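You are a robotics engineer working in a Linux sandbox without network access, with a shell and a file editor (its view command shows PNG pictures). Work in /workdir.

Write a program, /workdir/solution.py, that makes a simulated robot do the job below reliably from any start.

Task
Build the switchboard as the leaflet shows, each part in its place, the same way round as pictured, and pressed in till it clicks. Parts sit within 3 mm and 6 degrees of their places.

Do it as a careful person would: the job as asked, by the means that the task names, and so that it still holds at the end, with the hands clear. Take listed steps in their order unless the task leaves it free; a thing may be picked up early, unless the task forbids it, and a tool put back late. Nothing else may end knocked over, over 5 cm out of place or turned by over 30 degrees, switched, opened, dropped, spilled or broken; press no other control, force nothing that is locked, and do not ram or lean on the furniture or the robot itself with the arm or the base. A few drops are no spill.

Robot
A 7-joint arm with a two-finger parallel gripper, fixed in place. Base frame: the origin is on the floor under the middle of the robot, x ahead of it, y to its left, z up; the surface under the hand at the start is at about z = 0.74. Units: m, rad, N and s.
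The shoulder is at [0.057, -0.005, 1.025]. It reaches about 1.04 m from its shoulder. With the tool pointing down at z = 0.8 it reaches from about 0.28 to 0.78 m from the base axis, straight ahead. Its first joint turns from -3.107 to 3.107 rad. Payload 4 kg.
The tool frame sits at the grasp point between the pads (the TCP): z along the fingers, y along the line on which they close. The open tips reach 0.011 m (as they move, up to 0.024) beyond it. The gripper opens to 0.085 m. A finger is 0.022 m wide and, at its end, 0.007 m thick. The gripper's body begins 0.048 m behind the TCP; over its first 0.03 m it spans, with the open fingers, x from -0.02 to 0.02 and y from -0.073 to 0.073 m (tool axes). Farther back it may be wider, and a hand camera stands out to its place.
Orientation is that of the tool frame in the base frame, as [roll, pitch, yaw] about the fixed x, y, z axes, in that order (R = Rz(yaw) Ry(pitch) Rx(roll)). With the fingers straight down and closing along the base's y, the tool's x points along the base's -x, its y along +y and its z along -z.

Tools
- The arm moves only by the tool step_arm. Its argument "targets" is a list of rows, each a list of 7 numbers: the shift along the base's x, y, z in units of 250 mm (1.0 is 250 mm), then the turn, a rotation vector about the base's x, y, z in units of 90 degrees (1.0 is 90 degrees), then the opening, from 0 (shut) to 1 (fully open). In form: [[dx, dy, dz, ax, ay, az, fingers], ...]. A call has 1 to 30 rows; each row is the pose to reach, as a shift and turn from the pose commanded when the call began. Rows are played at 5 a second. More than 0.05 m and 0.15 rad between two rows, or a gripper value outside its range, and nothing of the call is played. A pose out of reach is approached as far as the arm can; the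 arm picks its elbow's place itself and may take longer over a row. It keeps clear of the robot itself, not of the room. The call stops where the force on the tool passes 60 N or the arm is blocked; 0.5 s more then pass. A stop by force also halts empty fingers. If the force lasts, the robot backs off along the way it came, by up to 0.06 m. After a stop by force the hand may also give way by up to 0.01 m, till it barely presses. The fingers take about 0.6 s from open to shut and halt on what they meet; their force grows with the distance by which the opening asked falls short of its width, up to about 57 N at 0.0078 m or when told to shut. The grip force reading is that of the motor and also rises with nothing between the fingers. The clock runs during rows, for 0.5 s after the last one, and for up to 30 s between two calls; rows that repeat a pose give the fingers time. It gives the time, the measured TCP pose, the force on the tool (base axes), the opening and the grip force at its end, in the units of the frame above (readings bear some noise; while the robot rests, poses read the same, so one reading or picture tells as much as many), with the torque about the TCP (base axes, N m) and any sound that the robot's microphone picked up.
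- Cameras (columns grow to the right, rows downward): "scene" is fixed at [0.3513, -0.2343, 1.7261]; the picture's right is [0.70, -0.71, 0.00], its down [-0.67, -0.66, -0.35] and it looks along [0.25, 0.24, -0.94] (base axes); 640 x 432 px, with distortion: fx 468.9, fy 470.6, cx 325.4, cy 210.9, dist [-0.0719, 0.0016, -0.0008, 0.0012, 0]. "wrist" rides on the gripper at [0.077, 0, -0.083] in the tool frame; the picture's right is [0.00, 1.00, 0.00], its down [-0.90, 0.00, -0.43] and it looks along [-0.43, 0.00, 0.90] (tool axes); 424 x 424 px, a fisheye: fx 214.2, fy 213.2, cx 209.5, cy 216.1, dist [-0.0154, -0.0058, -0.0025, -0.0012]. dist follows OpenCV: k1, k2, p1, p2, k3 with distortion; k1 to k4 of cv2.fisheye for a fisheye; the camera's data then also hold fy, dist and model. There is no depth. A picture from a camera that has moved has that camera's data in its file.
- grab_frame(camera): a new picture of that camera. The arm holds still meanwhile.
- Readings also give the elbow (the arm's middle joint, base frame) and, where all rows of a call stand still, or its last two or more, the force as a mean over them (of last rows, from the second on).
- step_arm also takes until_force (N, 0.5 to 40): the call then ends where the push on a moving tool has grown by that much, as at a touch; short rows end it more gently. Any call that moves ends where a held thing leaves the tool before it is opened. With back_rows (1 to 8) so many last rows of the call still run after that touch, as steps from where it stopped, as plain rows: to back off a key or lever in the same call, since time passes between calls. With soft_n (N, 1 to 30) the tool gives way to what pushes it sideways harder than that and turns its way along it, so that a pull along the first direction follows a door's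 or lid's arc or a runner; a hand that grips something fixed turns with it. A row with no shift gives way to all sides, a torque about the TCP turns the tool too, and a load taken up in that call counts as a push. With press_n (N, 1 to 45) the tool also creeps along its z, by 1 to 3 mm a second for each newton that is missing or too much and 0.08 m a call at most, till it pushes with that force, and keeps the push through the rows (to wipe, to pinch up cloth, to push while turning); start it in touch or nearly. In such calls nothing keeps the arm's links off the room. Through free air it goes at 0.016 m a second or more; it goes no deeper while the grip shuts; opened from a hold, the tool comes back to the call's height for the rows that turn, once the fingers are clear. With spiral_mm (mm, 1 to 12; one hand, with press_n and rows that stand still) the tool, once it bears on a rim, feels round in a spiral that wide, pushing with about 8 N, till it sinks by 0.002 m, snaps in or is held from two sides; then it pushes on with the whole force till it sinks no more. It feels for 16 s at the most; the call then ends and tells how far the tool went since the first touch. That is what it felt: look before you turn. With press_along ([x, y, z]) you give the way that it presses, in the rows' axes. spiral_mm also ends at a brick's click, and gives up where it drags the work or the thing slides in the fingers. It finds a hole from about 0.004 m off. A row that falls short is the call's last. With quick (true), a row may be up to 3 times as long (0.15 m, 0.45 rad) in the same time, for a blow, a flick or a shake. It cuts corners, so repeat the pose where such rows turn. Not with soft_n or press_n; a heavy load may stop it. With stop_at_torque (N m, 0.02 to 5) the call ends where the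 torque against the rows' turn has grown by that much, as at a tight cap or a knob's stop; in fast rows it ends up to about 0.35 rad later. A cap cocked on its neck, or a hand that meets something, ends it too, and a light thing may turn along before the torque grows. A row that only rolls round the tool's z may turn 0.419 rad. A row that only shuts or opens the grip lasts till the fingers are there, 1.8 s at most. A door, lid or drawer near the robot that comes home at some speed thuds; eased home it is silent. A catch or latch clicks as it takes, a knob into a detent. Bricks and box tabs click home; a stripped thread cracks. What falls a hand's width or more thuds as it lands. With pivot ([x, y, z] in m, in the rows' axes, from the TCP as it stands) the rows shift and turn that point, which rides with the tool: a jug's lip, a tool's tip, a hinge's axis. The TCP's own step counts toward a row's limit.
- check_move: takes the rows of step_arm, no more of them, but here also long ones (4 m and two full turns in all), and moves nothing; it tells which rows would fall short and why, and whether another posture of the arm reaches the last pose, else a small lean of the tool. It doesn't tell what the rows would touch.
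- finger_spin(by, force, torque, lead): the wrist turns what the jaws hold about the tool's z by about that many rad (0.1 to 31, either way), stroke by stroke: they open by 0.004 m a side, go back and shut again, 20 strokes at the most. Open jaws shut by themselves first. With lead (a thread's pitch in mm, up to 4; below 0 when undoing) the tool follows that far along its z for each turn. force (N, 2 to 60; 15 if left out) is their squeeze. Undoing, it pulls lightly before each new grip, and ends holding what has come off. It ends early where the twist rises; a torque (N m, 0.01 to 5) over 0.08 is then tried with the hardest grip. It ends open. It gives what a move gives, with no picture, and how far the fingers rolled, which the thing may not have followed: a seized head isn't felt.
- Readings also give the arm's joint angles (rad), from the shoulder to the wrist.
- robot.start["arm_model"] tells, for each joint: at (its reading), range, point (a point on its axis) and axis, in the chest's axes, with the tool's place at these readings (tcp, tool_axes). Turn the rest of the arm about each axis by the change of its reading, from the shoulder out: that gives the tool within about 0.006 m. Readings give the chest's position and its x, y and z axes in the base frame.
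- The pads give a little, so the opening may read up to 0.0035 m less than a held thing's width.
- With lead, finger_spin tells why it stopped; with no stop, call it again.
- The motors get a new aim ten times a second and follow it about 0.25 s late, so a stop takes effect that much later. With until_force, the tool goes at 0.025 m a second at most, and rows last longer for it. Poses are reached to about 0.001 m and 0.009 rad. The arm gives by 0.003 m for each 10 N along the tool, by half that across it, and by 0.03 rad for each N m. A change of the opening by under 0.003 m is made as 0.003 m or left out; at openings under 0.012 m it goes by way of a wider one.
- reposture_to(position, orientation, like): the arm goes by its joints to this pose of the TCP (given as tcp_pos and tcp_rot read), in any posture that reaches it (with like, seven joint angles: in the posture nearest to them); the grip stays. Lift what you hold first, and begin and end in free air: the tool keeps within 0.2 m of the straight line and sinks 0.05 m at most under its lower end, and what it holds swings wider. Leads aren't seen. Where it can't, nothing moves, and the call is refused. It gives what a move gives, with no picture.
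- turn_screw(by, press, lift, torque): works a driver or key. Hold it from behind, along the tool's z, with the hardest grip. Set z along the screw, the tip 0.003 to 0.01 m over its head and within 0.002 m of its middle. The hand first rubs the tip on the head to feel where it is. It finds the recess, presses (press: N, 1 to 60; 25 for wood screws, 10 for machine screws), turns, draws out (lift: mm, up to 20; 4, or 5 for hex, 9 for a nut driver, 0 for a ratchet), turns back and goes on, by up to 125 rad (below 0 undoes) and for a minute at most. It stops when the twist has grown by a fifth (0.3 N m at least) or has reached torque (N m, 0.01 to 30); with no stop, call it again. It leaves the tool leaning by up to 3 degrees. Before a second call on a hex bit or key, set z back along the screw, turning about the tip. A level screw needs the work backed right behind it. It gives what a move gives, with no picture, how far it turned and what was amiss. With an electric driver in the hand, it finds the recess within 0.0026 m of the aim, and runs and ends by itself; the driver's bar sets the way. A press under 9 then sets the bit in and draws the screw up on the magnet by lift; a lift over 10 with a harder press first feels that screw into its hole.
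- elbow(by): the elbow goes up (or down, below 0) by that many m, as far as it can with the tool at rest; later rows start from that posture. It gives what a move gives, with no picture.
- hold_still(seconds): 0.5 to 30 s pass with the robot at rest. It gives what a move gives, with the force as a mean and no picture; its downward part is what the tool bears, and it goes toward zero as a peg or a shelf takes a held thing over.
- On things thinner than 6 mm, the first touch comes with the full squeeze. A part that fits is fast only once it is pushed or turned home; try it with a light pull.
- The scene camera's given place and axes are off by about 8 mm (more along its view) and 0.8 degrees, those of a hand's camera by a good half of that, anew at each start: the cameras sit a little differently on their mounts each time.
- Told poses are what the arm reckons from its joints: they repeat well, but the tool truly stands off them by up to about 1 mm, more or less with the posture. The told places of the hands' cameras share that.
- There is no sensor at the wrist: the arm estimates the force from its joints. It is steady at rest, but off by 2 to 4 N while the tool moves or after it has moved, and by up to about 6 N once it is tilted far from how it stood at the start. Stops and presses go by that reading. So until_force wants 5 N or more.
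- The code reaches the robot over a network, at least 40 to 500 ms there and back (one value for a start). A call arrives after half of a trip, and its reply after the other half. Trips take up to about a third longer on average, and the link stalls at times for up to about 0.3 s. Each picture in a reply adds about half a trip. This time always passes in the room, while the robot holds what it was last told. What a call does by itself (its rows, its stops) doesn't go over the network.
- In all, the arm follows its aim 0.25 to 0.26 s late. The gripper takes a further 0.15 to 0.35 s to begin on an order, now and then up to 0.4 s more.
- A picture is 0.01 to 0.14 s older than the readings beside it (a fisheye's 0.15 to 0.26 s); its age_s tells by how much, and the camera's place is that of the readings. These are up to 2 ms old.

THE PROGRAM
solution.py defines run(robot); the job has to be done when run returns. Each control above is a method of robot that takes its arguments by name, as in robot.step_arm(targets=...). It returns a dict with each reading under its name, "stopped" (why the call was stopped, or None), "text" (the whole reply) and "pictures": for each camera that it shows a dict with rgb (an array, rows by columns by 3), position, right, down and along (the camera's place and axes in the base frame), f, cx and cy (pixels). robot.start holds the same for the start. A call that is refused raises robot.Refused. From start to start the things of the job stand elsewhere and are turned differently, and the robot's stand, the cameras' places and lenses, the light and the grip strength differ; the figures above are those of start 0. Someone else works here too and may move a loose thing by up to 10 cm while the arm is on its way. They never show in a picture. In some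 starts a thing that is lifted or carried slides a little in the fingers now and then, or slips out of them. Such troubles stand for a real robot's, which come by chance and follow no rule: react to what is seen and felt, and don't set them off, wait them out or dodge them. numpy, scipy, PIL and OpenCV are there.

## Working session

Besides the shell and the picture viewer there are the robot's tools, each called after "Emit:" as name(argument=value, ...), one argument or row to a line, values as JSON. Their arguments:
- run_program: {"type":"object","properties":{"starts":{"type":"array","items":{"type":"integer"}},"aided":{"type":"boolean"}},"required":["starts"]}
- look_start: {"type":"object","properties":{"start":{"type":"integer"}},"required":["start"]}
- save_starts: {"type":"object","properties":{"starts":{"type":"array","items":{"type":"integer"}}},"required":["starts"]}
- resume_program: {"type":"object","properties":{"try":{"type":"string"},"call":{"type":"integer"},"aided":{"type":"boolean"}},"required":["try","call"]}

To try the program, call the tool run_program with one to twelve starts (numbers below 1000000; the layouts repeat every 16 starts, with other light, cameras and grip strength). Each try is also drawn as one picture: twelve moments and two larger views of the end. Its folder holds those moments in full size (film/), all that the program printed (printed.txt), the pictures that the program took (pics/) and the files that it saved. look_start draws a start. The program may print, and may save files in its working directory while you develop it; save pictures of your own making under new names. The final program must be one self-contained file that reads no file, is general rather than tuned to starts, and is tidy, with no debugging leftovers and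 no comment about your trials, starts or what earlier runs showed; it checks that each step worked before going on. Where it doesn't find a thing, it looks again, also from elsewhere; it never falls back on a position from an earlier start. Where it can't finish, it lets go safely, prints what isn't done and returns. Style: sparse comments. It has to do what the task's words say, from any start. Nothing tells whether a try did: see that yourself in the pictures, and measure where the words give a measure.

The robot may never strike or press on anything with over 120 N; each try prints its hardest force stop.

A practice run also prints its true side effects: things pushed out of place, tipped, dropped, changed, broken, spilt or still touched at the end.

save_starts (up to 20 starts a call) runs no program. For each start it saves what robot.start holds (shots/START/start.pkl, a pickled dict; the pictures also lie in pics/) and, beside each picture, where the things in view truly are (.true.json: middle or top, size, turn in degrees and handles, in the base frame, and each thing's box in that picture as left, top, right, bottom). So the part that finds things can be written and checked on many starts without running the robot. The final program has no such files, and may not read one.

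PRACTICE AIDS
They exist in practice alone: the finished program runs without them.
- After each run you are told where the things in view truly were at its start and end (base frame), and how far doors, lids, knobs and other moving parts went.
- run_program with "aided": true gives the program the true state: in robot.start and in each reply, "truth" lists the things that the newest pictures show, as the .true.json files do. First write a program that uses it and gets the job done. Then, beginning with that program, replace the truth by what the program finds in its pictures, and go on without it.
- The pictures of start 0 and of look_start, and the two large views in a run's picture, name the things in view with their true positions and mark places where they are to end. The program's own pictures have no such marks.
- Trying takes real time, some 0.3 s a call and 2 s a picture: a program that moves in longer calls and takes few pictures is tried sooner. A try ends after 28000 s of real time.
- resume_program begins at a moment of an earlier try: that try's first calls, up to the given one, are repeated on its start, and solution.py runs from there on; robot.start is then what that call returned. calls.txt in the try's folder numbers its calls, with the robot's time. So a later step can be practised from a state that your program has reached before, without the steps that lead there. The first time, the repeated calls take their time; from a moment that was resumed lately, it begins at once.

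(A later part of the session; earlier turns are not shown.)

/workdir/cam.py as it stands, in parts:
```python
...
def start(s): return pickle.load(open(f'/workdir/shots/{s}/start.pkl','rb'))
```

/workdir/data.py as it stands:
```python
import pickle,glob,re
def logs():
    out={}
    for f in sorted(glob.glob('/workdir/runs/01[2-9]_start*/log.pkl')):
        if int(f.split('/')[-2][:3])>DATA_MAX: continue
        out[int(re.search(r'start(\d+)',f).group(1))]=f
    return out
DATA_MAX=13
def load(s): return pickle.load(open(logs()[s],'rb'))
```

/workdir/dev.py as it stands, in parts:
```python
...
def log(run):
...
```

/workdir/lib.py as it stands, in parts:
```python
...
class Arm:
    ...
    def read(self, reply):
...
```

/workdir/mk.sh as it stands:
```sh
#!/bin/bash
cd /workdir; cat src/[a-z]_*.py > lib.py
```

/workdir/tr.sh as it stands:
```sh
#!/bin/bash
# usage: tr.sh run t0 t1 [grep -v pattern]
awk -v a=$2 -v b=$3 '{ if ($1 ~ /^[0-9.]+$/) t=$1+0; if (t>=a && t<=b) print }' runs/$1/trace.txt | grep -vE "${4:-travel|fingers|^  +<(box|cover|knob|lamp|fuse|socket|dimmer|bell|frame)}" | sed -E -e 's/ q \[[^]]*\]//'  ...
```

```bash
cd /workdir; ./tr.sh 019_start27 570 580 | cut -c1-200;  ./tr.sh 019_start27 841 848 | cut -c1-200; for r in 019_start27 019_start36; do grep -A8 " press  <" runs/$r/trace.txt | grep -E "press  <|feel|push" | sed -E -e 's/ q \[[^]]*\]//' -e 's/up\[[^]]*\]//' -e 's/-> (None|True|False) tcp//' | cut -c1-120; done | head -90
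```

```text
 570.3 feel [609.8,156.5,821.4 y90] -> False tcp [610.1,157,822.2 y90] F [0, -1, 0] w 20.4 clicks 0 
 572.6 push 20 tcp [610.1,157,821.9 y90] F [0, -1, 20] w 20.4 clicks 0 
 575.5 ## heard: snap
 575.5 push 30 tcp [609.5,156.7,820.3 y90] F [-2, 1, 28] w 20 clicks 1 
 576.5 ## heard: pop, pop
 576.5 ## stopped stopped in row 3: the held thing left the tool; the commanded pose is now the measured one
 577.4 choose bell push [538.4,212.3,766 y-90] -> <bell push [689.3, -8.8, 750.6] up[1, 0, 0.07] yaw 111 m 0.83> <grip y w44.3 o58.3 c0.0> [434.3,191.7,749.3 y-45 l10,0] False 
 577.4 pick <bell push [689.3, -8.8, 750.6] up[1, 0, 0.07] yaw 111 m 0.83> <grip y w44.3 o58.3 c0.0>
 841.2 feel [539,156.8,821.6 y90] -> False tcp [539.1,156.8,822.2 y90] F [0, 1, 0] w 0 clicks 0 
 843.5 push 20 tcp [538.8,156.5,821.9 y89 l-1,-1] F [0, 0, 21] w 0 clicks 0 
 845.8 ## heard: snap
 845.8 push 30 tcp [538.6,156.3,820.8 y90 l-1,-1] F [-1, -1, 30] w 0 clicks 1 
 847 choose switch [538.4,189.8,765.9 y-90] -> <switch [765.9, 337.9, 750.6] up[1, 0, 0.07] yaw -150 m 0.84> <grip y w44.3 o58.3 c0.0> [434.3,191.7,749.3 y-45 l10,0] False 
 847 pick <switch [765.9, 337.9, 750.6] up[1, 0, 0.07] yaw -150 m 0.84> <grip y w44.3 o58.3 c0.0>
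 106.4 press  <frame [574.3, 201.0, 782.1]  yaw -90 m 0.77>
 111.9  feel  [574.3,201.0,809.4 y90 l0,0]  [574.5,200.9,810.1 y90 l-0,0] F [2.0, -2.0, -2.0] w 0.0 clicks 0  (0.0s)
 114.3  push  20   [574.1,201.0,809.8 y90 l-1,0] F [2.0, -3.0, 21.0] w 0.0 clicks 0  (0.0s)
 116.6  push  30   [573.8,200.3,808.3 y90 l-1,-0] F [0.0, -2.0, 29.0] w 0.0 clicks 1  (0.0s)
 205.2 press  <switch [610.5, 256.6, 784.3]  yaw -90 m 0.59>
 210.5  feel  [610.6,256.6,823.8 y90 l0,0]  [611.0,256.9,833.6 y90 l-0,-0] F [0.0, -0.0, -4.0] w 0.0 clicks 0 stopped in
 212.8  push  20   [611.2,256.2,826.6 y90 l-1,-1] F [1.0, -2.0, 20.0] w 0.0 clicks 0  (0.0s)
 215.2  push  30   [609.8,257.2,821.6 y90 l-2,-1] F [1.0, -1.0, 30.0] w 0.0 clicks 1  (0.0s)
 302.0 press  <switch [610.3, 234.2, 784.7]  yaw -90 m 0.57>
 307.3  feel  [610.4,234.2,824.2 y90 l0,0]  [611.7,234.0,828.4 y90 l-0,-0] F [-1.0, -2.0, 5.0] w 0.0 clicks 0  (0.0s)
 309.6  push  20   [611.5,234.1,826.1 y90 l-1,-0] F [-1.0, -3.0, 20.0] w 0.0 clicks 0  (0.0s)
 311.9  push  30   [610.0,234.4,821.7 y90 l-2,0] F [-2.0, -1.0, 32.0] w 0.0 clicks 1  (0.0s)
 407.4 press  <switch [610.5, 211.3, 785.0]  yaw -90 m 0.55>
 413.2  feel  [610.6,211.3,824.5 y90 l0,0]  [611.1,210.9,828.8 y90 l-0,-0] F [-0.0, -1.0, 1.0] w 0.0 clicks 0 stopped in
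 415.5  push  20   [611.7,211.1,826.2 y90 l-1,0] F [1.0, -2.0, 19.0] w 0.0 clicks 0  (0.0s)
 417.9  push  30   [610.1,211.6,821.7 y90 l-3,1] F [-1.0, -1.0, 29.0] w 0.0 clicks 1  (0.0s)
 524.1 press  <switch [610.5, 189.3, 784.9]  yaw -90 m 0.67>
 529.6  feel  [610.5,189.3,824.3 y90 l0,0]  [610.7,188.9,834.8 y90 l-0,-0] F [-0.0, 0.0, -1.0] w 0.0 clicks 0 stopped in
 532.0  push  20   [610.2,189.0,826.8 y90 l-1,-0] F [1.0, 0.0, 19.0] w 0.0 clicks 0  (0.0s)
 534.3  push  30   [608.5,189.0,821.7 y90 l-2,-0] F [-1.0, 0.0, 31.0] w 0.0 clicks 1  (0.0s)
 565.2 press  <dimmer [609.7, 156.6, 787.0]  yaw -90 m 0.52>
 570.3  feel  [609.8,156.5,821.4 y90 l0,0]  [610.1,157.0,822.2 y90 l0,-0] F [0.0, -1.0, 0.0] w 20.4 clicks 0  (0.0s)
 572.6  push  20   [610.1,157.0,821.9 y90 l0,-0] F [0.0, -1.0, 20.0] w 20.4 clicks 0  (0.0s)
 575.5  push  30   [609.5,156.7,820.3 y90 l0,-0] F [-2.0, 1.0, 28.0] w 20.0 clicks 1  (0.0s)
 663.6 press  <bell push [538.1, 211.5, 784.7]  yaw -90 m 0.63>
 669.1  feel  [538.1,211.6,824.1 y90 l0,0]  [539.4,211.3,835.7 y90 l0,0] F [0.0, -1.0, -2.0] w 0.0 clicks 0 stopped in r
 671.5  push  20   [538.7,213.0,826.5 y90 l-1,1] F [-2.0, -2.0, 19.0] w 0.0 clicks 0  (0.0s)
 673.8  push  30   [536.8,212.1,821.7 y90 l-2,0] F [-0.0, 1.0, 30.0] w 0.0 clicks 2  (0.0s)
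 697.4 press  <fuse [538.5, 234.2, 783.7]  yaw -90 m 0.69>
 702.9  feel  [538.5,234.3,823.6 y90 l0,0]  [538.2,234.3,828.8 y90 l0,0] F [1.0, -0.0, -1.0] w 0.0 clicks 0 stopped in r
 705.3  push  20   [537.9,234.4,822.3 y90 l-1,-0] F [-1.0, 1.0, 19.0] w 0.0 clicks 1  (0.0s)
 791.1 press  <lamp [538.9, 257.0, 783.5]  yaw -90 m 0.59>
 796.7  feel  [538.9,257.1,823.4 y90 l0,0]  [539.6,257.7,828.7 y90 l-0,-0] F [-1.0, -1.0, -1.0] w 0.0 clicks 0 stopped i
 799.0  push  20   [540.7,258.5,826.2 y90 l1,1] F [-1.0, -2.0, 19.0] w 0.0 clicks 0  (0.0s)
 801.4  push  30   [538.9,258.4,821.5 y91 l0,2] F [0.0, -1.0, 30.0] w 0.0 clicks 1  (0.0s)
 835.7 press  <socket [539.0, 156.9, 782.2]  yaw -90 m 0.59>
 841.2  feel  [539.0,156.8,821.6 y90 l0,0]  [539.1,156.8,822.2 y90 l0,-0] F [0.0, 1.0, 0.0] w 0.0 clicks 0  (0.0s)
 843.5  push  20   [538.8,156.5,821.9 y89 l-1,-1] F [-0.0, -0.0, 21.0] w 0.0 clicks 0  (0.0s)
 845.8  push  30   [538.6,156.3,820.8 y90 l-1,-1] F [-1.0, -1.0, 30.0] w 0.0 clicks 1  (0.0s)
 934.3 press  <switch [538.6, 189.5, 784.4]  yaw -90 m 0.65>
 940.0  feel  [538.6,189.5,823.8 y90 l0,0]  [538.0,189.9,828.6 y90 l0,-0] F [-1.0, -1.0, 0.0] w 0.0 clicks 0 stopped in 
 942.4  push  20   [538.0,189.6,822.2 y90 l1,-0] F [-1.0, -2.0, 20.0] w 0.0 clicks 1  (0.0s)
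 967.6 press  <cover [574.9, 201.4, 790.3]  yaw -90 m 0.84>
 973.1  feel  [574.9,201.4,817.6 y90 l0,0]  [574.7,201.6,818.2 y90 l0,-0] F [0.0, -0.0, 1.0] w 0.0 clicks 0  (0.0s)
 975.5  push  20   [574.8,201.9,817.8 y90 l-1,0] F [-1.0, -1.0, 20.0] w 0.0 clicks 0  (0.0s)
 977.8  push  30   [574.5,201.7,816.7 y90 l-0,-0] F [-1.0, -0.0, 31.0] w 0.0 clicks 1  (0.0s)
1039.9 press  <knob [610.1, 155.8, 805.8]  yaw -29 m 0.75>
1045.3  feel  [610.2,155.8,836.6 y91 l0,0]  [610.9,155.6,838.3 y91 l0,0] F [-2.0, 0.0, 3.0] w 0.0 clicks 0 stopped in ro
1047.7  push  20   [610.7,155.4,836.4 y91 l-0,-1] F [-1.0, -2.0, 22.0] w 0.0 clicks 1  (0.0s)
 109.7 press  <frame [574.8, 100.4, 781.1]  yaw -90 m 0.69>
 115.3  feel  [574.8,100.4,808.4 y90 l0,0]  [575.1,100.1,810.4 y90 l0,-0] F [0.0, 0.0, 1.0] w 0.0 clicks 0 stopped in ro
 117.7  push  20   [575.0,100.2,810.2 y90 l-0,-0] F [-1.0, -0.0, 20.0] w 0.0 clicks 0  (0.0s)
 120.0  push  30   [574.8,100.2,810.1 y90 l-1,-0] F [-0.0, -0.0, 29.0] w 0.0 clicks 0  (0.0s)
 122.4  push  38   [574.8,100.2,810.0 y90 l-1,0] F [-0.0, 0.0, 37.0] w 0.0 clicks 0  (0.0s)
 124.7  push  45   [574.7,100.3,809.0 y90 l-0,-0] F [1.0, 1.0, 44.0] w 0.0 clicks 1  (0.0s)
 237.6 press  <switch [610.9, 156.1, 783.7]  yaw -90 m 0.65>
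 243.2  feel  [611.0,156.2,823.1 y90 l0,0]  [610.6,155.9,828.6 y90 l-0,-0] F [-1.0, 0.0, 2.0] w 0.0 clicks 0 stopped in 
 245.6  push  20   [609.4,156.1,822.4 y90 l-0,-0] F [-3.0, -1.0, 19.0] w 0.0 clicks 1  (0.0s)
 333.9 press  <switch [610.8, 134.1, 783.8]  yaw -90 m 0.73>
 339.2  feel  [610.8,134.1,823.2 y90 l0,0]  [611.6,134.7,836.3 y90 l0,-0] F [1.0, 0.0, -1.0] w 0.0 clicks 0 stopped in r
 341.6  push  20   [611.4,134.7,827.0 y91 l-1,0] F [1.0, -1.0, 16.0] w 0.0 clicks 0  (0.0s)
 343.9  push  30   [610.4,134.8,821.8 y90 l-1,1] F [-0.0, -0.0, 30.0] w 0.0 clicks 1  (0.0s)
 447.5 press  <switch [610.9, 111.2, 783.9]  yaw -90 m 0.55>
 453.0  feel  [610.9,111.3,823.3 y90 l0,0]  [612.3,112.7,836.8 y90 l0,0] F [1.0, 0.0, 1.0] w 0.0 clicks 0 stopped in row
 455.3  push  20   [613.3,113.0,827.7 y90 l-1,1] F [-1.0, 1.0, 18.0] w 0.0 clicks 0  (0.0s)
 457.7  push  30   [613.1,113.0,826.8 y90 l-1,1] F [-0.0, 0.0, 30.0] w 0.0 clicks 0  (0.0s)
 460.0  push  38   [611.6,112.5,822.1 y89 l-2,1] F [1.0, -1.0, 37.0] w 0.0 clicks 1  (0.0s)
 548.0 press  <switch [611.0, 88.4, 784.2]  yaw -90 m 0.50>
 553.3  feel  [611.0,88.4,823.6 y90 l0,0]  [612.9,88.2,837.1 y90 l0,-0] F [1.0, 0.0, 2.0] w 0.0 clicks 0 stopped in row 
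 555.6  push  20   [612.6,88.3,828.0 y89 l-1,-0] F [0.0, -1.0, 20.0] w 0.0 clicks 0  (0.0s)
 558.0  push  30   [612.6,88.0,826.9 y89 l-1,-0] F [2.0, -0.0, 30.0] w 0.0 clicks 0  (0.0s)
 560.3  push  38   [611.1,88.2,821.9 y89 l-1,-0] F [-1.0, -1.0, 32.0] w 0.0 clicks 1  (0.0s)
 615.1 press  <dimmer [610.8, 54.4, 786.9]  yaw 90 m 0.57>
 620.5  feel  [610.8,54.3,821.3 y90 l0,0]  [610.4,55.0,822.8 y90 l-0,0] F [0.0, 1.0, 3.0] w 20.0 clicks 0  (0.0s)
 622.8  push  20   [610.7,54.9,822.4 y90 l0,-0] F [1.0, 1.0, 19.0] w 20.0 clicks 0  (0.0s)
 625.1  push  30   [610.1,55.3,821.1 y90 l-0,0] F [-0.0, -0.0, 30.0] w 20.5 clicks 1  (0.0s)
 626.3 choose  bell push [538.8,111.3,764.8 y-90 l-0,0] -> <bell push [741.7, -142.8, 757.5]  yaw -97 m 0.76> <grip y w4
 648.0 press  <bell push [538.3, 110.8, 783.8]  yaw -90 m 0.80>
 653.4  feel  [538.2,110.9,823.3 y90 l0,0]  [539.0,110.9,830.1 y90 l0,0] F [1.0, 0.0, 0.0] w 0.0 clicks 0 stopped in row
 655.7  push  20   [539.0,110.8,828.1 y90 l-1,-0] F [-0.0, -1.0, 20.0] w 0.0 clicks 0  (0.0s)
 658.0  push  30   [536.7,110.6,822.0 y90 l-1,-0] F [1.0, -2.0, 30.0] w 0.0 clicks 2  (0.0s)
 731.9 press  <fuse [538.5, 133.5, 783.1]  yaw -90 m 0.72>
 737.5  feel  [538.5,133.5,823.0 y90 l0,0]  [538.9,133.4,829.0 y90 l0,0] F [1.0, -1.0, 0.0] w 0.0 clicks 0 stopped in ro
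 739.9  push  20   [539.1,133.8,822.8 y90 l0,2] F [-2.0, -1.0, 20.0] w 0.0 clicks 1  (0.0s)
 817.5 press  <lamp [539.1, 156.4, 783.3]  yaw 90 m 0.61>
 823.0  feel  [539.1,156.4,823.2 y90 l0,0]  [539.2,156.7,829.0 y90 l0,0] F [-1.0, 1.0, 1.0] w 0.0 clicks 0 stopped in ro
 825.4  push  20   [539.8,156.6,826.2 y90 l1,0] F [2.0, 0.0, 18.0] w 0.0 clicks 0  (0.0s)
 827.7  push  30   [538.4,156.6,821.9 y90 l0,-0] F [0.0, 0.0, 29.0] w 0.0 clicks 1  (0.0s)
 850.2 press  <socket [539.7, 56.1, 780.8]  yaw -90 m 0.57>
 855.8  feel  [539.7,56.1,820.2 y90 l0,0]  [539.3,56.0,822.3 y90 l0,-0] F [2.0, 1.0, 2.0] w 0.0 clicks 0 stopped in row 
```

```bash
cd /workdir; cat exp_press.py | head -60; cat build.sh; sed -n 150,162p runs/019_start42/calls.txt; grep -h "heard" runs/01[89]*/trace.txt | sed -E 's/^ *[0-9.]+ +//' | sort | uniq -c; grep -B3 -A1 "pop" runs/01[89]*/trace.txt | sed -E -e 's/ q \[[^]]*\]//' | cut -c1-190 | head -40
```

```text
import numpy as np
def run(robot):
    S={'r':robot.start}
    def go(d,n=1,rep=1,**k):
        rows=[[*(np.array(d)/250*(i+1)/n),0,0,0,0] for i in range(n)]; rows+=[rows[-1]]*rep
        try: r=S['r']=robot.step_arm(targets=rows,**k)
        except robot.Refused as e: print('REFUSED',e); return
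        print({a:b for a,b in k.items()},np.round(np.array(r['tcp_pos'])*1e3,1),np.round(np.degrees(r['tcp_rot']),1),'F',r['wrist_force'],(r['stopped'] or '')[:40],[x for x in r['text'].splitlines() if 'heard' in x])
    p=lambda:np.array(S['r']['tcp_pos'])*1e3
    go(np.array([611,256.2,834])-p(),2)
    go([0,0,-10],1,0,until_force=7)
    MODE
#!/bin/bash
cd /workdir; ./mk.sh; if [ "$1" = final ]; then cp lib.py solution.py; else cat lib.py debug_tail.py > solution.py; fi; python -m py_compile solution.py; python -m pyflakes lib.py 2>/dev/null
150 321.4 s grab_frame
151 323.5 s step_arm
152 324.9 s step_arm
153 328.8 s step_arm
154 332.4 s step_arm
155 332.4 s grab_frame
156 334.3 s step_arm
157 335.8 s step_arm
158 337.8 s step_arm
159 339.0 s step_arm
160 340.6 s step_arm
161 340.7 s grab_frame
162 342.6 s step_arm
      2 ## heard: pop, pop
    148 ## heard: snap
      2 ## heard: snap, pop
      2 ## heard: snap, snap
runs/018_start19/trace.txt-1202.7  travel  [611.2,56.1,867.4 y91 l0,0]  -> None tcp [611.2,56.2,867.3 y91 l0,0] F [0.0, -1.0, -0.0] w 0.0 clicks 0  (0.0s)
runs/018_start19/trace.txt-1205.0  feel  [611.2,56.1,836.4 y91 l0,0] -> False tcp [611.2,56.3,837.9 y91 l0,-0] F [1.0, -1.0, 4.0] w 0.0 clicks 0  (0.0s)
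runs/018_start19/trace.txt-1207.5  push  20  -> None tcp [611.1,56.1,837.5 y91 l-1,-0] F [1.0, -0.0, 20.0] w 0.0 clicks 0  (0.0s)
runs/018_start19/trace.txt:1209.9   ## heard: snap, pop
runs/018_start19/trace.txt-1209.9  push  30  -> None tcp [610.6,55.8,836.4 y91 l-1,-0] F [1.0, 0.0, 30.0] w 0.0 clicks 1  (0.0s)
--
runs/019_start19/trace.txt-1217.7  travel  [610.6,55.9,867.2 y90 l0,0]  -> None tcp [611.2,56.1,866.9 y90 l-0,-0] F [-0.0, -0.0, -1.0] w 0.0 clicks 0  (0.0s)
runs/019_start19/trace.txt-1220.0  feel  [610.6,55.9,836.2 y90 l0,0] -> False tcp [611.1,56.0,837.8 y90 l0,0] F [0.0, -0.0, 4.0] w 0.0 clicks 0  (0.0s)
runs/019_start19/trace.txt-1222.5  push  20  -> None tcp [611.1,55.8,837.5 y90 l-1,-0] F [-1.0, -1.0, 20.0] w 0.0 clicks 0  (0.0s)
runs/019_start19/trace.txt:1224.9   ## heard: snap, pop
runs/019_start19/trace.txt-1224.9  push  30  -> None tcp [610.5,55.8,836.3 y90 l-1,0] F [-0.0, -2.0, 30.0] w 0.0 clicks 1  (0.0s)
--
runs/019_start27/trace.txt- 572.6  push  20  -> None tcp [610.1,157.0,821.9 y90 l0,-0] F [0.0, -1.0, 20.0] w 20.4 clicks 0  (0.0s)
runs/019_start27/trace.txt- 575.5   ## heard: snap
runs/019_start27/trace.txt- 575.5  push  30  -> None tcp [609.5,156.7,820.3 y90 l0,-0] F [-2.0, 1.0, 28.0] w 20.0 clicks 1  (0.0s)
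runs/019_start27/trace.txt: 576.5  ## heard: pop, pop
runs/019_start27/trace.txt- 576.5  ## stopped stopped in row 3: the held thing left the tool; the commanded pose is now the measured one
--
runs/019_start36/trace.txt- 622.8  push  20  -> None tcp [610.7,54.9,822.4 y90 l0,-0] F [1.0, 1.0, 19.0] w 20.0 clicks 0  (0.0s)
runs/019_start36/trace.txt- 625.1   ## heard: snap
runs/019_start36/trace.txt- 625.1  push  30  -> None tcp [610.1,55.3,821.1 y90 l-0,0] F [-0.0, -0.0, 30.0] w 20.5 clicks 1  (0.0s)
runs/019_start36/trace.txt: 626.3  ## heard: pop, pop
runs/019_start36/trace.txt- 626.3 choose  bell push [538.8,111.3,764.8 y-90 l-0,0] -> <bell push [741.7, -142.8, 757.5] up[0.0, 0.0, 1.0] yaw -97 m 0.76> <grip y w44.3 o51.3 c2.0> [538.8,111
```

```bash
cd /workdir; cat > t_tr.py <<'E'
from dev import *
import sys
run=sys.argv[1]; t0,t1=map(float,sys.argv[2:4]); P,R=log(run)
for n,e in P.items():
    if t0<=e['t']<=t1:
        print(n,e['t'])
        for u in e['truth'] or []:
            c=np.array(u['centre'])*1e3
            if 500<c[0]<660 and c[2]>760: print('    ',u['name'],c.round(1).tolist(),{k:v for k,v in u.items() if k not in('name','centre','box','size','picture_box')})
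E
python t_tr.py 019_start27 555 560;  python t_tr.py 019_start27 650 700; python t_tr.py 019_start27 1020 1100 | tail -16; cat runs/019_start27/printed.txt | tail -3; ./tr.sh 019_start27 664 676
```

```text
51 559.0
     module frame [575.0, 200.0, 781.0] {'yaw': -90.0, 'tilt': 0, 'foot_top_z': [0.777, 0.785]}
     light switch module [611.0, 211.0, 783.0] {'yaw': -90.0, 'tilt': 0, 'foot_top_z': [0.765, 0.8]}
     light switch module [611.0, 189.0, 783.0] {'yaw': -90.0, 'tilt': 0, 'foot_top_z': [0.765, 0.8]}
     light switch module [611.0, 256.0, 783.0] {'yaw': -90.0, 'tilt': 0, 'foot_top_z': [0.765, 0.8]}
     fan dimmer module [611.0, 156.0, 835.0] {'yaw': 90.0, 'tilt': 0, 'foot_top_z': [0.813, 0.856]}
     light switch module [611.0, 234.0, 783.0] {'yaw': -90.0, 'tilt': 0, 'foot_top_z': [0.765, 0.8]}
     filter spout [623.0, 373.0, 828.0] {'yaw': -90.0, 'tilt': 0, 'foot_top_z': [0.75, 0.905]}
58 654.7
     module frame [575.0, 200.0, 781.0] {'yaw': -90.0, 'tilt': 0, 'foot_top_z': [0.777, 0.785]}
     light switch module [611.0, 211.0, 783.0] {'yaw': -90.0, 'tilt': 0, 'foot_top_z': [0.765, 0.8]}
     light switch module [611.0, 189.0, 783.0] {'yaw': -90.0, 'tilt': 0, 'foot_top_z': [0.765, 0.8]}
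     light switch module [611.0, 256.0, 783.0] {'yaw': -90.0, 'tilt': 0, 'foot_top_z': [0.765, 0.8]}
     fan dimmer module [611.0, 155.0, 787.0] {'yaw': 90.0, 'tilt': 0, 'foot_top_z': [0.766, 0.808]}
     bell push module [539.0, 212.0, 831.0] {'yaw': -90.0, 'tilt': 0, 'foot_top_z': [0.813, 0.848]}
     light switch module [611.0, 234.0, 783.0] {'yaw': -90.0, 'tilt': 0, 'foot_top_z': [0.765, 0.8]}
     inlet elbow [517.0, 382.0, 770.0] {'yaw': -90.0, 'tilt': 0, 'foot_top_z': [0.75, 0.79]}
     filter spout [623.0, 373.0, 828.0] {'yaw': -90.0, 'tilt': 0, 'foot_top_z': [0.75, 0.905]}
59 679.5
     module frame [575.0, 200.0, 781.0] {'yaw': -90.0, 'tilt': 0, 'foot_top_z': [0.777, 0.785]}
     light switch module [611.0, 211.0, 783.0] {'yaw': -90.0, 'tilt': 0, 'foot_top_z': [0.765, 0.8]}
     light switch module [611.0, 189.0, 783.0] {'yaw': -90.0, 'tilt': 0, 'foot_top_z': [0.765, 0.8]}
     light switch module [612.0, 256.0, 783.0] {'yaw': -90.0, 'tilt': 0, 'foot_top_z': [0.765, 0.8]}
     fan dimmer module [611.0, 155.0, 787.0] {'yaw': 90.0, 'tilt': 0, 'foot_top_z': [0.766, 0.808]}
     bell push module [539.0, 211.0, 783.0] {'yaw': -90.0, 'tilt': 0, 'foot_top_z': [0.765, 0.8]}
     light switch module [611.0, 234.0, 783.0] {'yaw': -90.0, 'tilt': 0, 'foot_top_z': [0.765, 0.8]}
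     filter spout [623.0, 373.0, 828.0] {'yaw': -90.0, 'tilt': 0, 'foot_top_z': [0.75, 0.905]}
60 683.1
     module frame [575.0, 200.0, 781.0] {'yaw': -90.0, 'tilt': 0, 'foot_top_z': [0.777, 0.785]}
     light switch module [611.0, 211.0, 783.0] {'yaw': -90.0, 'tilt': 0, 'foot_top_z': [0.765, 0.8]}
     light switch module [611.0, 189.0, 783.0] {'yaw': -90.0, 'tilt': 0, 'foot_top_z': [0.765, 0.8]}
     light switch module [612.0, 256.0, 783.0] {'yaw': -90.0, 'tilt': 0, 'foot_top_z': [0.765, 0.8]}
     fan dimmer module [611.0, 155.0, 787.0] {'yaw': 90.0, 'tilt': 0, 'foot_top_z': [0.766, 0.808]}
     bell push module [539.0, 211.0, 783.0] {'yaw': -90.0, 'tilt': 0, 'foot_top_z': [0.765, 0.8]}
     light switch module [611.0, 234.0, 783.0] {'yaw': -90.0, 'tilt': 0, 'foot_top_z': [0.765, 0.8]}
     filter spout [623.0, 373.0, 828.0] {'yaw': -90.0, 'tilt': 0, 'foot_top_z': [0.75, 0.905]}
61 690.9
     module frame [575.0, 200.0, 781.0] {'yaw': -90.0, 'tilt': 0, 'foot_top_z': [0.777, 0.785]}
     light switch module [611.0, 211.0, 783.0] {'yaw': -90.0, 'tilt': 0, 'foot_top_z': [0.765, 0.8]}
     light switch module [611.0, 189.0, 783.0] {'yaw': -90.0, 'tilt': 0, 'foot_top_z': [0.765, 0.8]}
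     light switch module [612.0, 256.0, 783.0] {'yaw': -90.0, 'tilt': 0, 'foot_top_z': [0.765, 0.8]}
     fan dimmer module [611.0, 155.0, 787.0] {'yaw': 90.0, 'tilt': 0, 'foot_top_z': [0.766, 0.808]}
     fuse module [539.0, 234.0, 830.0] {'yaw': -90.0, 'tilt': 0, 'foot_top_z': [0.812, 0.847]}
     bell push module [539.0, 211.0, 783.0] {'yaw': -90.0, 'tilt': 0, 'foot_top_z': [0.765, 0.8]}
     light switch module [611.0, 234.0, 783.0] {'yaw': -90.0, 'tilt': 0, 'foot_top_z': [0.765, 0.8]}
     inlet elbow [517.0, 382.0, 770.0] {'yaw': -90.0, 'tilt': 0, 'foot_top_z': [0.75, 0.79]}
     filter spout [623.0, 373.0, 828.0] {'yaw': -90.0, 'tilt': 0, 'foot_top_z': [0.75, 0.905]}
     filter spout [623.0, 373.0, 828.0] {'yaw': -90.0, 'tilt': 0, 'foot_top_z': [0.75, 0.905]}
87 1031.6
     module frame [575.0, 200.0, 781.0] {'yaw': -90.0, 'tilt': 0, 'foot_top_z': [0.777, 0.785]}
     light switch module [539.0, 189.0, 783.0] {'yaw': -90.0, 'tilt': 0, 'foot_top_z': [0.765, 0.8]}
     light switch module [611.0, 211.0, 783.0] {'yaw': -90.0, 'tilt': 0, 'foot_top_z': [0.765, 0.8]}
     light switch module [611.0, 189.0, 783.0] {'yaw': -90.0, 'tilt': 0, 'foot_top_z': [0.765, 0.8]}
     light switch module [612.0, 256.0, 783.0] {'yaw': -90.0, 'tilt': 0, 'foot_top_z': [0.765, 0.8]}
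     fan dimmer module [610.0, 155.0, 787.0] {'yaw': 90.0, 'tilt': 0, 'foot_top_z': [0.766, 0.808]}
     pilot lamp module [539.0, 256.0, 782.0] {'yaw': -90.0, 'tilt': 0, 'foot_top_z': [0.765, 0.799]}
     fuse module [539.0, 234.0, 782.0] {'yaw': -90.0, 'tilt': 0, 'foot_top_z': [0.765, 0.799]}
     bell push module [539.0, 211.0, 783.0] {'yaw': -90.0, 'tilt': 0, 'foot_top_z': [0.765, 0.8]}
     light switch module [611.0, 234.0, 783.0] {'yaw': -90.0, 'tilt': 0, 'foot_top_z': [0.765, 0.8]}
     socket module [539.0, 155.0, 781.0] {'yaw': -90.0, 'tilt': 0, 'foot_top_z': [0.765, 0.797]}
     dimmer knob [611.0, 152.0, 838.0] {'yaw': 131.0, 'tilt': 0, 'foot_top_z': [0.831, 0.846]}
     cover plate [575.0, 200.0, 789.0] {'yaw': 90.0, 'tilt': 0, 'foot_top_z': [0.785, 0.793]}
     filter spout [623.0, 373.0, 828.0] {'yaw': -90.0, 'tilt': 0, 'foot_top_z': [0.75, 0.905]}
cover: clicked in
knob: clicked in
robot 1053s real 1009s cpu 94s pics 87 rss 321
 669.1 feel [538.1,211.6,824.1 y90] -> True tcp [539.4,211.3,835.7 y90] F [0, -1, -2] w 0 clicks 0 TOUCH 
 671.5 push 20 tcp [538.7,213,826.5 y90 l-1,1] F [-2, -2, 19] w 0 clicks 0 
 673.8 ## heard: snap, snap
 673.8 push 30 tcp [536.8,212.1,821.7 y90 l-2,0] F [0, 1, 30] w 0 clicks 2 
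 675 choose fuse [538.4,234.8,766 y-90] -> <fuse [726.3, 59.2, 757] yaw -80 m 0.86> <grip y w44.3 o58.3 c0.0> [538.4,234.8,766 y-90] True 
 675 pick <fuse [726.3, 59.2, 757] yaw -80 m 0.86> <grip y w44.3 o58.3 c0.0>
```

```bash
cd /workdir; cat > t_end.py <<'E'
from dev import *
import sys,glob,re
for run in sys.argv[1:]:
    run=run.split('/')[-1]
    try: P,R=log(run)
    except Exception: continue
    last={}
    for n,e in P.items():
        for u in e['truth'] or []:
            c=np.array(u['centre'])*1e3
            if 520<c[0]<630 and 775<c[2]<795 and any(k in u['name'] for k in('dimmer m','lamp','fuse','cover','socket')): last[u['name']]=(u['yaw'],round(u['foot_top_z'][0]*1e3))
    tr=open(f'runs/{run}/trace.txt').read()
    print(run,{k.split()[-2]:v for k,v in last.items()},re.findall(r'heard: (\w+, .*|pop)',tr))
E
python t_end.py runs/01[3-9]*
```

```text
014_start0 {} []
014_start19 {} []
015_start0 {} ['pop']
015_start19 {} ['pop']
017_start0 {} []
017_start19 {'dimmer': (90.0, 765)} []
017_start23 {'dimmer': (-90.0, 765), 'fuse': (-90.0, 765), 'lamp': (-90.0, 765), 'socket': (-90.0, 765), 'cover': (-90.0, 785)} []
017_start34 {'dimmer': (90.0, 765), 'fuse': (-90.0, 765), 'lamp': (-90.0, 765)} []
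018_start16 {'dimmer': (90.0, 765), 'fuse': (-90.0, 765), 'lamp': (-90.0, 765), 'socket': (-90.0, 765), 'cover': (-90.0, 785)} []
018_start19 {'dimmer': (90.0, 765), 'fuse': (-90.0, 765), 'lamp': (-90.0, 765), 'socket': (-90.0, 765), 'cover': (-90.0, 785)} ['snap, pop']
018_start23 {'dimmer': (90.0, 765)} []
018_start34 {'dimmer': (90.0, 765), 'fuse': (-90.0, 765), 'lamp': (-90.0, 765), 'socket': (-90.0, 765), 'cover': (-90.0, 785)} []
018_start36 {'dimmer': (-90.0, 765), 'fuse': (90.0, 765), 'lamp': (90.0, 765), 'socket': (-90.0, 765), 'cover': (90.0, 785)} []
018_start42 {} []
019_start17 {'dimmer': (-90.0, 765), 'fuse': (90.0, 765), 'lamp': (90.0, 765), 'socket': (-90.0, 765), 'cover': (90.0, 785)} []
019_start19 {'dimmer': (90.0, 765), 'fuse': (-90.0, 765), 'lamp': (-90.0, 765), 'socket': (-90.0, 765), 'cover': (-90.0, 785)} ['snap, pop']
019_start23 {'dimmer': (-90.0, 765), 'fuse': (90.0, 765), 'lamp': (-90.0, 765), 'socket': (-90.0, 765), 'cover': (-90.0, 785)} []
019_start25 {'dimmer': (90.0, 765), 'fuse': (-90.0, 765), 'lamp': (90.0, 765), 'socket': (-91.0, 765), 'cover': (90.0, 785)} []
019_start27 {'dimmer': (90.0, 766), 'fuse': (-90.0, 765), 'lamp': (-90.0, 765), 'socket': (-90.0, 765), 'cover': (90.0, 785)} ['pop, pop', 'snap, snap']
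019_start29 {'dimmer': (-90.0, 765), 'fuse': (-90.0, 765), 'lamp': (-90.0, 765), 'socket': (-90.0, 765), 'cover': (-90.0, 785)} []
019_start36 {'dimmer': (-90.0, 766), 'fuse': (90.0, 765), 'lamp': (90.0, 765), 'socket': (-90.0, 765), 'cover': (90.0, 785)} ['pop, pop', 'snap, snap']
019_start42 {} []
```

```bash
cd /workdir; for r in runs/01[789]_*; do echo == $r; awk '/ press  <dimmer/{f=1} f&&/ choose /{f=0} f' $r/trace.txt | grep -E "feel|push|##" | sed -E -e 's/ q \[[^]]*\]//' -e 's/-> (None|True|False) tcp//' -e 's/  +/ /g' -e 's/\(0.0s\)//' | cut -c1-125; done; grep -B4 -A2 "pop" runs/015_start0/trace.txt | sed -E -e 's/ q \[[^]]*\]//' | cut -c1-190; grep -n " 57[0-9]\.[0-9] s" runs/019_start27/calls.txt
```

```text
== runs/017_start0
== runs/017_start19
 665.2 feel [610.6,55.4,821.5 y90 l0,0] [611.0,55.2,823.0 y90 l-0,-0] F [-0.0, -1.0, 4.0] w 19.9 clicks 0 
 667.6 push 20 [611.0,55.3,822.8 y90 l-0,0] F [0.0, -1.0, 20.0] w 19.9 clicks 0 
 670.1 ## heard: snap
 670.1 push 32 [610.7,55.4,821.6 y90 l-0,0] F [0.0, -2.0, 32.0] w 20.3 clicks 1 
== runs/017_start23
 850.4 feel [610.3,55.1,821.6 y90 l0,0] [610.6,55.1,822.2 y90 l-0,0] F [2.0, -0.0, 6.0] w 20.0 clicks 0 
 853.0 push 20 [610.6,55.0,822.0 y90 l0,-0] F [2.0, -0.0, 19.0] w 20.0 clicks 0 
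 855.7 push 32 [610.8,55.2,821.8 y90 l0,0] F [1.0, 1.0, 32.0] w 20.4 clicks 0 
 858.8 ## heard: snap
 858.8 push 45 [609.6,55.2,819.9 y90 l0,-0] F [-0.0, 1.0, 46.0] w 23.6 clicks 1 
 860.1 ## stopped stopped in row 3: the held thing left the tool; the commanded pose is now the measured one
== runs/017_start34
 725.8 feel [611.3,154.3,821.7 y90 l0,0] [611.6,154.5,822.4 y90 l0,0] F [0.0, -0.0, 2.0] w 20.0 clicks 0 
 728.3 push 20 [612.0,154.8,822.1 y90 l0,0] F [-2.0, -0.0, 20.0] w 20.3 clicks 0 
 730.9 push 32 [611.8,154.9,821.6 y90 l-0,0] F [-0.0, 0.0, 32.0] w 20.3 clicks 0 
 733.4 ## heard: snap
 733.4 push 45 [611.1,154.7,820.9 y90 l-0,-0] F [-0.0, 1.0, 44.0] w 20.9 clicks 1 
== runs/018_start16
 612.6 feel [610.9,154.8,821.8 y90 l0,0] [610.3,154.3,822.7 y90 l0,-0] F [2.0, 1.0, 3.0] w 20.0 clicks 0 
 615.1 push 20 [610.7,154.3,822.4 y90 l-0,-0] F [-0.0, 1.0, 21.0] w 20.0 clicks 0 
 617.5 push 30 [611.2,154.4,822.4 y90 l-0,0] F [1.0, 1.0, 30.0] w 20.3 clicks 0 
 619.9 ## heard: snap
 619.9 push 38 [610.8,154.4,821.2 y90 l0,-0] F [0.0, 2.0, 38.0] w 20.3 clicks 1 
== runs/018_start19
 466.4 feel [611.1,55.0,822.1 y90 l0,0] [611.1,54.7,823.0 y90 l0,-0] F [0.0, 0.0, 1.0] w 19.9 clicks 0 stopped in row 1: the 
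 468.9 push 20 [610.9,55.0,822.7 y90 l-0,0] F [0.0, -0.0, 20.0] w 19.9 clicks 0 
 471.3 ## heard: snap
 471.3 push 30 [610.8,55.0,821.9 y90 l-0,-0] F [-1.0, -0.0, 30.0] w 20.3 clicks 1 
== runs/018_start23
 699.2 feel [610.7,55.2,822.0 y90 l0,0] [610.4,55.3,822.2 y90 l-0,0] F [1.0, -0.0, 3.0] w 20.0 clicks 0 
 701.9 push 20 [610.4,55.4,821.9 y90 l-0,-0] F [-0.0, -0.0, 19.0] w 20.0 clicks 0 
 704.5 push 30 [610.8,55.5,821.8 y90 l0,-0] F [-0.0, -1.0, 30.0] w 20.4 clicks 0 
 707.1 ## heard: snap
 707.1 push 38 [610.4,55.3,820.9 y90 l0,-0] F [-1.0, -1.0, 38.0] w 20.0 clicks 1 
 708.4 ## stopped stopped in row 3: the held thing left the tool; the commanded pose is now the measured one
== runs/018_start34
 667.8 feel [610.9,153.8,821.4 y90 l0,0] [610.7,154.0,822.3 y90 l0,0] F [-2.0, 0.0, 4.0] w 20.0 clicks 0 
 670.4 push 20 [610.4,153.9,822.0 y90 l-0,-0] F [-2.0, 1.0, 19.0] w 20.0 clicks 0 
 672.9 push 30 [610.9,154.1,821.9 y90 l0,0] F [-2.0, 1.0, 30.0] w 20.3 clicks 0 
 675.5 ## heard: snap
 675.5 push 38 [610.6,154.0,820.9 y90 l0,-0] F [-2.0, 0.0, 38.0] w 20.3 clicks 1 
== runs/018_start36
 698.4 feel [610.8,54.6,822.1 y90 l0,0] [610.8,55.1,822.4 y90 l-0,0] F [1.0, 0.0, 0.0] w 20.0 clicks 0 
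 700.8 push 20 [610.9,55.0,822.0 y90 l-0,-0] F [1.0, 0.0, 19.0] w 20.0 clicks 0 
 703.1 ## heard: snap
 703.1 push 30 [611.0,55.4,821.3 y90 l0,-0] F [-1.0, 0.0, 29.0] w 20.5 clicks 1 
== runs/018_start42
== runs/019_start17
 483.4 feel [610.6,54.4,822.5 y90 l0,0] [610.8,54.9,822.5 y90 l-0,0] F [-1.0, -1.0, -0.0] w 20.0 clicks 0 
 485.9 push 20 [611.2,54.3,821.6 y90 l-0,1] F [-4.0, 0.0, 20.0] w 20.0 clicks 0 
 488.4 ## heard: snap
 488.4 push 30 [611.3,54.3,820.7 y90 l0,-0] F [-4.0, -0.0, 30.0] w 20.5 clicks 1 
== runs/019_start19
 488.3 feel [610.2,56.7,820.8 y90 l0,0] [610.1,56.6,823.1 y90 l-0,-0] F [-0.0, -0.0, 2.0] w 19.9 clicks 0 stopped in row 1: t
 490.8 push 20 [610.9,56.8,822.9 y90 l-0,0] F [-1.0, -1.0, 19.0] w 19.9 clicks 0 
 493.2 ## heard: snap
 493.2 push 30 [610.6,56.6,821.6 y90 l-0,0] F [-2.0, -2.0, 30.0] w 20.3 clicks 1 
== runs/019_start23
 840.8 feel [610.5,55.5,822.1 y90 l0,0] [610.3,55.7,822.3 y90 l-0,0] F [-0.0, 1.0, 3.0] w 20.0 clicks 0 
 843.5 push 20 [610.5,55.5,822.1 y90 l-0,0] F [-1.0, 1.0, 19.0] w 20.0 clicks 0 
 846.1 push 30 [611.2,55.4,821.8 y90 l0,-0] F [-0.0, 0.0, 30.0] w 20.4 clicks 0 
 848.9 ## heard: snap
 848.9 push 38 [611.1,55.6,820.9 y90 l0,0] F [0.0, 1.0, 37.0] w 20.8 clicks 1 
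== runs/019_start25
 651.6 feel [610.5,154.4,822.2 y90 l0,0] [610.6,154.2,822.3 y90 l0,0] F [-0.0, 1.0, 2.0] w 20.2 clicks 0 
 654.0 ## heard: snap
 654.0 push 20 [610.3,154.2,821.1 y90 l-0,-0] F [-2.0, 0.0, 20.0] w 20.5 clicks 1 
== runs/019_start27
 570.3 feel [609.8,156.5,821.4 y90 l0,0] [610.1,157.0,822.2 y90 l0,-0] F [0.0, -1.0, 0.0] w 20.4 clicks 0 
 572.6 push 20 [610.1,157.0,821.9 y90 l0,-0] F [0.0, -1.0, 20.0] w 20.4 clicks 0 
 575.5 ## heard: snap
 575.5 push 30 [609.5,156.7,820.3 y90 l0,-0] F [-2.0, 1.0, 28.0] w 20.0 clicks 1 
 576.5 ## heard: pop, pop
 576.5 ## stopped stopped in row 3: the held thing left the tool; the commanded pose is now the measured one
== runs/019_start29
 446.3 feel [611.0,54.6,822.0 y89 l0,0] [611.0,54.0,822.7 y89 l0,-0] F [-1.0, -1.0, 2.0] w 20.0 clicks 0 
 448.7 push 20 [611.0,54.1,822.4 y90 l0,0] F [-1.0, -1.0, 20.0] w 20.0 clicks 0 
 451.1 push 30 [611.0,54.0,822.2 y90 l-0,-0] F [-2.0, -0.0, 31.0] w 20.5 clicks 0 
 453.5 ## heard: snap
 453.5 push 38 [611.1,54.0,821.3 y90 l0,-0] F [-4.0, -1.0, 38.0] w 18.7 clicks 1 
== runs/019_start36
 620.5 feel [610.8,54.3,821.3 y90 l0,0] [610.4,55.0,822.8 y90 l-0,0] F [0.0, 1.0, 3.0] w 20.0 clicks 0 
 622.8 push 20 [610.7,54.9,822.4 y90 l0,-0] F [1.0, 1.0, 19.0] w 20.0 clicks 0 
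 625.1 ## heard: snap
 625.1 push 30 [610.1,55.3,821.1 y90 l-0,0] F [-0.0, -0.0, 30.0] w 20.5 clicks 1 
 626.3 ## heard: pop, pop
== runs/019_start42
1344.6  refit <switch [609.1, 253.6, 779.0] up[0.02, -0.1, 0.99] yaw -91 m 0.47>   -> True <switch [609.3, 253.3, 783.3] up[-0.02, -0.09, 1.0] yaw -90 m 0.66> pic 204 TRUE d [1.7, 2.7, -0.3]
1349.1  feel  [608.0,252.8,816.0 y180 l-1,5] -> False tcp [607.7,252.3,815.4 y180 l-1,5] F [-2.0, -2.0, -0.0] w 35.7 clicks 2  (0.0s)
1349.1  refit <switch [609.3, 253.3, 783.3] up[-0.02, -0.09, 1.0] yaw -90 m 0.66>   -> True <switch [611.9, 252.8, 784.2] up[0.0, -0.03, 1.0] yaw -90 m 0.66> pic 205 TRUE d [-0.9, 3.2, -1.2]
1351.3  fingers  0 -> None tcp [607.6,255.0,816.4 y180 l-1,5] F [1.0, 0.0, -1.0] w 22.0 clicks 2  (0.0s)
1352.9  ## heard: pop
1352.9 lay  [426.0,122.0,740.0 y0 l0,0] 35.7
1357.5  travel  [428.8,113.8,859.3 y-90 l-1,7]    -> None tcp [428.1,113.9,858.8 y-90 l-2,7] F [0.0, -2.0, 2.0] w 22.0 clicks 2  (0.1s)
286:286 570.3 s step_arm
287:287 572.6 s step_arm
288:288 575.5 s step_arm
289:289 576.5 s step_arm
290:290 577.4 s step_arm
```

```bash
cd /workdir; grep -n " 122[0-9]\.[0-9] s" runs/019_start19/calls.txt; ./tr.sh 019_start19 1165 1230 | cut -c1-190; cp solution.py sol_019.py
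cat > exp1.py <<'E'
import numpy as np
def run(robot):
    S={'r':robot.start}; t=robot.start['time_s']
    def go(d,n=1,rep=1,g=0,rot=(0,0,0),**k):
        rows=[[*(np.array(d)/250*(i+1)/n),*(np.array(rot)/90*(i+1)/n),g/85.5] for i in range(n)]; rows+=[rows[-1]]*rep
        try: r=S['r']=robot.step_arm(targets=rows,**k)
        except robot.Refused as e: print('REFUSED',e); return
        print(np.round(d,1),{a:b for a,b in k.items() if a!='press_along'},np.round(np.array(r['tcp_pos'])*1e3,1),np.round(np.degrees(r['tcp_rot']),1),'F',np.round(r['wrist_force']),'w',round(r['grip_width']*1e3,1),r['grasp_force'],(r['stopped'] or '')[:40],[x for x in r['text'].splitlines() if 'heard' in x])
    p=lambda:np.array(S['r']['tcp_pos'])*1e3
    def truth(names):
        for u in robot.grab_frame(camera='wrist').get('truth') or []:
            if any(n in u['name'] for n in names) and u['centre'][2]>0.775: print('   ',u['name'],u['centre'],u['yaw'],u['tilt'],u['foot_top_z'])
    D=dict(press_along=[0,0,-1])
    if 570<t<580:
        for i in range(8): go([0,0,1.5],g=20)
        go([0,0,30],g=20); truth(['dimmer','frame'])
    elif 330<t<340:
        truth(['switch'])
        home=np.array([610.0,235.2,826.0])
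        go([0,0,9],g=0)
        base=np.zeros(3)
        for dx,dy in (0,-1),(0,1),(0,-2),(0,2),(1.5,0),(-1.5,0),(0,0):
            go(home+[dx,dy,6]-p(),2,2)
            go([0,0,-6],2,1)
            go([0,0,0],1,8,press_n=10,**D)
            if p()[2]<817: print('IN')
            go([0,0,835-p()[2]],2)
    else:
        for f in 22,24,26,28,30: go([0,0,0],1,8,press_n=f,**D)
        for i in range(4): go([0,0,3])
        go([0,0,40]); truth(['dimmer','frame','cover'])
E
cp exp1.py solution.py
```

```text
603:603 1220.0 s step_arm
604:604 1222.5 s step_arm
605:605 1224.9 s step_arm
606:606 1226.2 s step_arm
1168.8 refit -> True <knob [422.3, 103.6, 747.5] yaw 180 m 0.86> pic 93 TRUE d [-0.3, -0.6, -0.5] yaw -120 tilt 0 lead 0.00 
1172.8 feel [422.3,103.6,768.2 y-60] -> False tcp [422,103.6,768.1 y-60] F [0, 0, 0] w 38 clicks 0 
1172.8 refit -> True <knob [422.8, 102.7, 747.5] yaw -180 m 0.79> pic 94 TRUE d [-0.8, 0.3, -0.5] yaw -120 tilt 0 lead 0.00 
1176 insert [611.1,55.8,797.5 y-30] <grip x w24 o38 c0.2>
1184.6 refit_held [610.8,56,855.9 y90] -> True <knob [610.7, 58.5, 833.4] yaw -30 m 0.74> pic 95 TRUE d [0.3, -3.5, 1.6] yaw 31 tilt 0 lead 0.00 
1184.6 aim [611.1,55.8,797.5 y-30] -> [610.8,55.9,798.2 y-30] [611,53.3,828.2 y90] hand <knob [610.7, 58.5, 833.4] yaw -30 m 0.74> tcp [610.8,56,855.9 y90] 
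1188.2 feel [611,53.3,828.2 y90] -> True tcp [610.9,53.3,835.3 y90] F [0, 0, 1] w 23.6 clicks 0 TOUCH 
1190.2 push 10 tcp [610.8,53.3,835.2 y90] F [0, 1, 9] w 23.6 clicks 0 
1193.2 refit_held [610.7,53.2,857.6 y90] -> True <knob [610.7, 55.7, 835.2] yaw -30 m 0.76> pic 96 TRUE d [-0.7, -2.7, 1.8] yaw 30 tilt 0 lead 0.00 
1193.2 aim [611.1,55.8,797.5 y-30] -> [611.1,55.9,797.9 y-30] [611.2,53.4,827.8 y90] hand <knob [610.7, 55.7, 835.2] yaw -30 m 0.76> tcp [610.7,53.2,857.6 y90] 
1196.7 feel [611.2,53.4,827.8 y90] -> True tcp [611.7,54.9,833.9 y90] F [1, 0, 1] w 23.6 clicks 0 TOUCH 
1198.7 push 10 tcp [611.4,55,833.6 y90] F [0, 0, 9] w 23.6 clicks 0 
1201.7 refit_held [611.3,53.6,857.2 y90] -> True <knob [611.1, 56.9, 833.8] yaw -30 m 0.74> pic 97 TRUE d [-0.1, -3.9, 3.2] yaw 31 tilt 0 lead 0.00 
1201.7 aim [611.1,55.8,797.5 y-30] -> [610.6,55.9,797.9 y-30] [610.8,52.7,828.8 y90] hand <knob [611.1, 56.9, 833.8] yaw -30 m 0.74> tcp [611.3,53.6,857.2 y90] 
1205.3 feel [610.8,52.7,828.8 y90] -> True tcp [610.6,52.5,835 y90] F [0, -1, 0] w 23.6 clicks 0 TOUCH 
1211.9 ## stopped stopped in row 7: it sank and bears again, or is held from two sides; the commanded pose is now the measured one
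1211.9 push 10 tcp [610.8,56.2,826.5 y90] F [1, -2, 0] w 23.6 clicks 0 stopped in row 7: it sank and bears again, or is held from t 
1214.6 press <knob [610.6, 55.9, 805.4] yaw -30 m 0.74>
1220 feel [610.6,55.9,836.2 y90] -> False tcp [611.1,56,837.8 y90] F [0, 0, 4] w 0 clicks 0 
1222.5 push 20 tcp [611.1,55.8,837.5 y90 l-1,-0] F [-1, -1, 20] w 0 clicks 0 
1224.9 ## heard: snap, pop
1224.9 push 30 tcp [610.5,55.8,836.3 y90 l-1,0] F [0, -2, 30] w 0 clicks 1 
```

Emit:
resume_program(
  try="019_start27",
  call=288,
  aided=true,
)

```text
start 27: the program ran to its end; ended at 585 s after 10 calls; force stops 0; side effects: none; picture: runs/020_start27/film.png
truly, at the start (base frame, m): module frame middle [0.559, 0.002, 0.754], turned 94.0 degrees; light switch module middle [0.766, 0.337, 0.751], turned -150.0 degrees; light switch module middle [0.719, 0.21, 0.751], turned 116.0 degrees; light switch module middle [0.76, 0.006, 0.751], turned -178.0 degrees; light switch module middle [0.691, -0.084, 0.751], turned 47.0 degrees; fan dimmer module middle [0.683, -0.173, 0.761], turned -85.0 degrees; pilot lamp module middle [0.738, 0.272, 0.751], turned -99.0 degrees; fuse module middle [0.727, 0.058, 0.757], turned -80.0 degrees; bell push module middle [0.69, -0.01, 0.751], turned 111.0 degrees; light switch module middle [0.692, -0.253, 0.751], turned 35.0 degrees; socket module middle [0.714, 0.119, 0.756], turned 137.0 degrees; dimmer knob middle [0.832, -0.213, 0.747], turned -47.0 degrees; cover plate middle [0.445, -0.233, 0.749], turned 146.0 degrees; plate rest middle [0.572, -0.01, 0.745], turned -90.0 degrees; plate rest middle [0.572, -0.22, 0.745], turned -90.0 degrees
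truly, at the end (base frame, m): module frame middle [0.575, 0.2, 0.781], turned -90.0 degrees; light switch module middle [0.766, 0.337, 0.751], turned -150.0 degrees; light switch module middle [0.611, 0.211, 0.783], turned -90.0 degrees; light switch module middle [0.611, 0.189, 0.783], turned -90.0 degrees; light switch module middle [0.611, 0.256, 0.783], turned -90.0 degrees; fan dimmer module middle [0.611, 0.155, 0.786], turned 90.0 degrees; pilot lamp module middle [0.738, 0.272, 0.751], turned -99.0 degrees; fuse module middle [0.727, 0.058, 0.757], turned -80.0 degrees; bell push module middle [0.69, -0.01, 0.751], turned 111.0 degrees; light switch module middle [0.611, 0.234, 0.783], turned -90.0 degrees; socket module middle [0.714, 0.119, 0.756], turned 137.0 degrees; dimmer knob middle [0.832, -0.213, 0.747], turned -47.0 degrees; cover plate middle [0.445, -0.233, 0.749], turned 146.0 degrees; plate rest middle [0.572, -0.01, 0.745], turned -90.0 degrees; filter spout middle [0.623, 0.373, 0.828], turned -90.0 degrees; fitting stand middle [0.585, 0.373, 0.752], turned -90.0 degrees
[0.  0.  1.5] {} [609.4 156.7 820.5] [-1.799e+02  1.000e-01 -9.030e+01] F [-1.  2. 26.] w 20.0 2.7  []
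[0.  0.  1.5] {} [609.3 156.7 820.5] [-1.799e+02  1.000e-01 -9.030e+01] F [-0.  2. 25.] w 20.0 2.7  []
[0.  0.  1.5] {} [609.2 156.7 820.6] [-179.9    0.   -90.3] F [ 1.  2. 21.] w 20.0 2.0  []
[0.  0.  1.5] {} [609.1 156.7 820.6] [-179.9    0.   -90.3] F [ 1.  2. 20.] w 19.6 1.2  []
[0.  0.  1.5] {} [609.  156.7 820.6] [-179.8    0.   -90.3] F [ 2.  2. 16.] w 19.6 0.6  []
[0.  0.  1.5] {} [608.6 156.6 820.6] [-179.9    0.   -90.3] F [ 2.  1. 15.] w 19.6 0.4  []
[0.  0.  1.5] {} [607.4 156.7 821.2] [179.9   0.  -90.3] F [-0. -0.  0.] w 18.8 0.0 stopped in row 2: the held thing left th []
[0.  0.  1.5] {} [607.5 156.8 821.9] [ 1.798e+02 -1.000e-01 -9.030e+01] F [-0.  0. -2.] w 18.8 0.1  []
[ 0  0 30] {} [607.3 156.4 852.4] [ 1.799e+02 -1.000e-01 -9.030e+01] F [-0. -1. -0.] w 18.8 0.0  []
    module frame [0.575, 0.2, 0.781] -90.0 0 [0.777, 0.785]
    fan dimmer module [0.611, 0.155, 0.786] 90.0 0 [0.765, 0.807]
```

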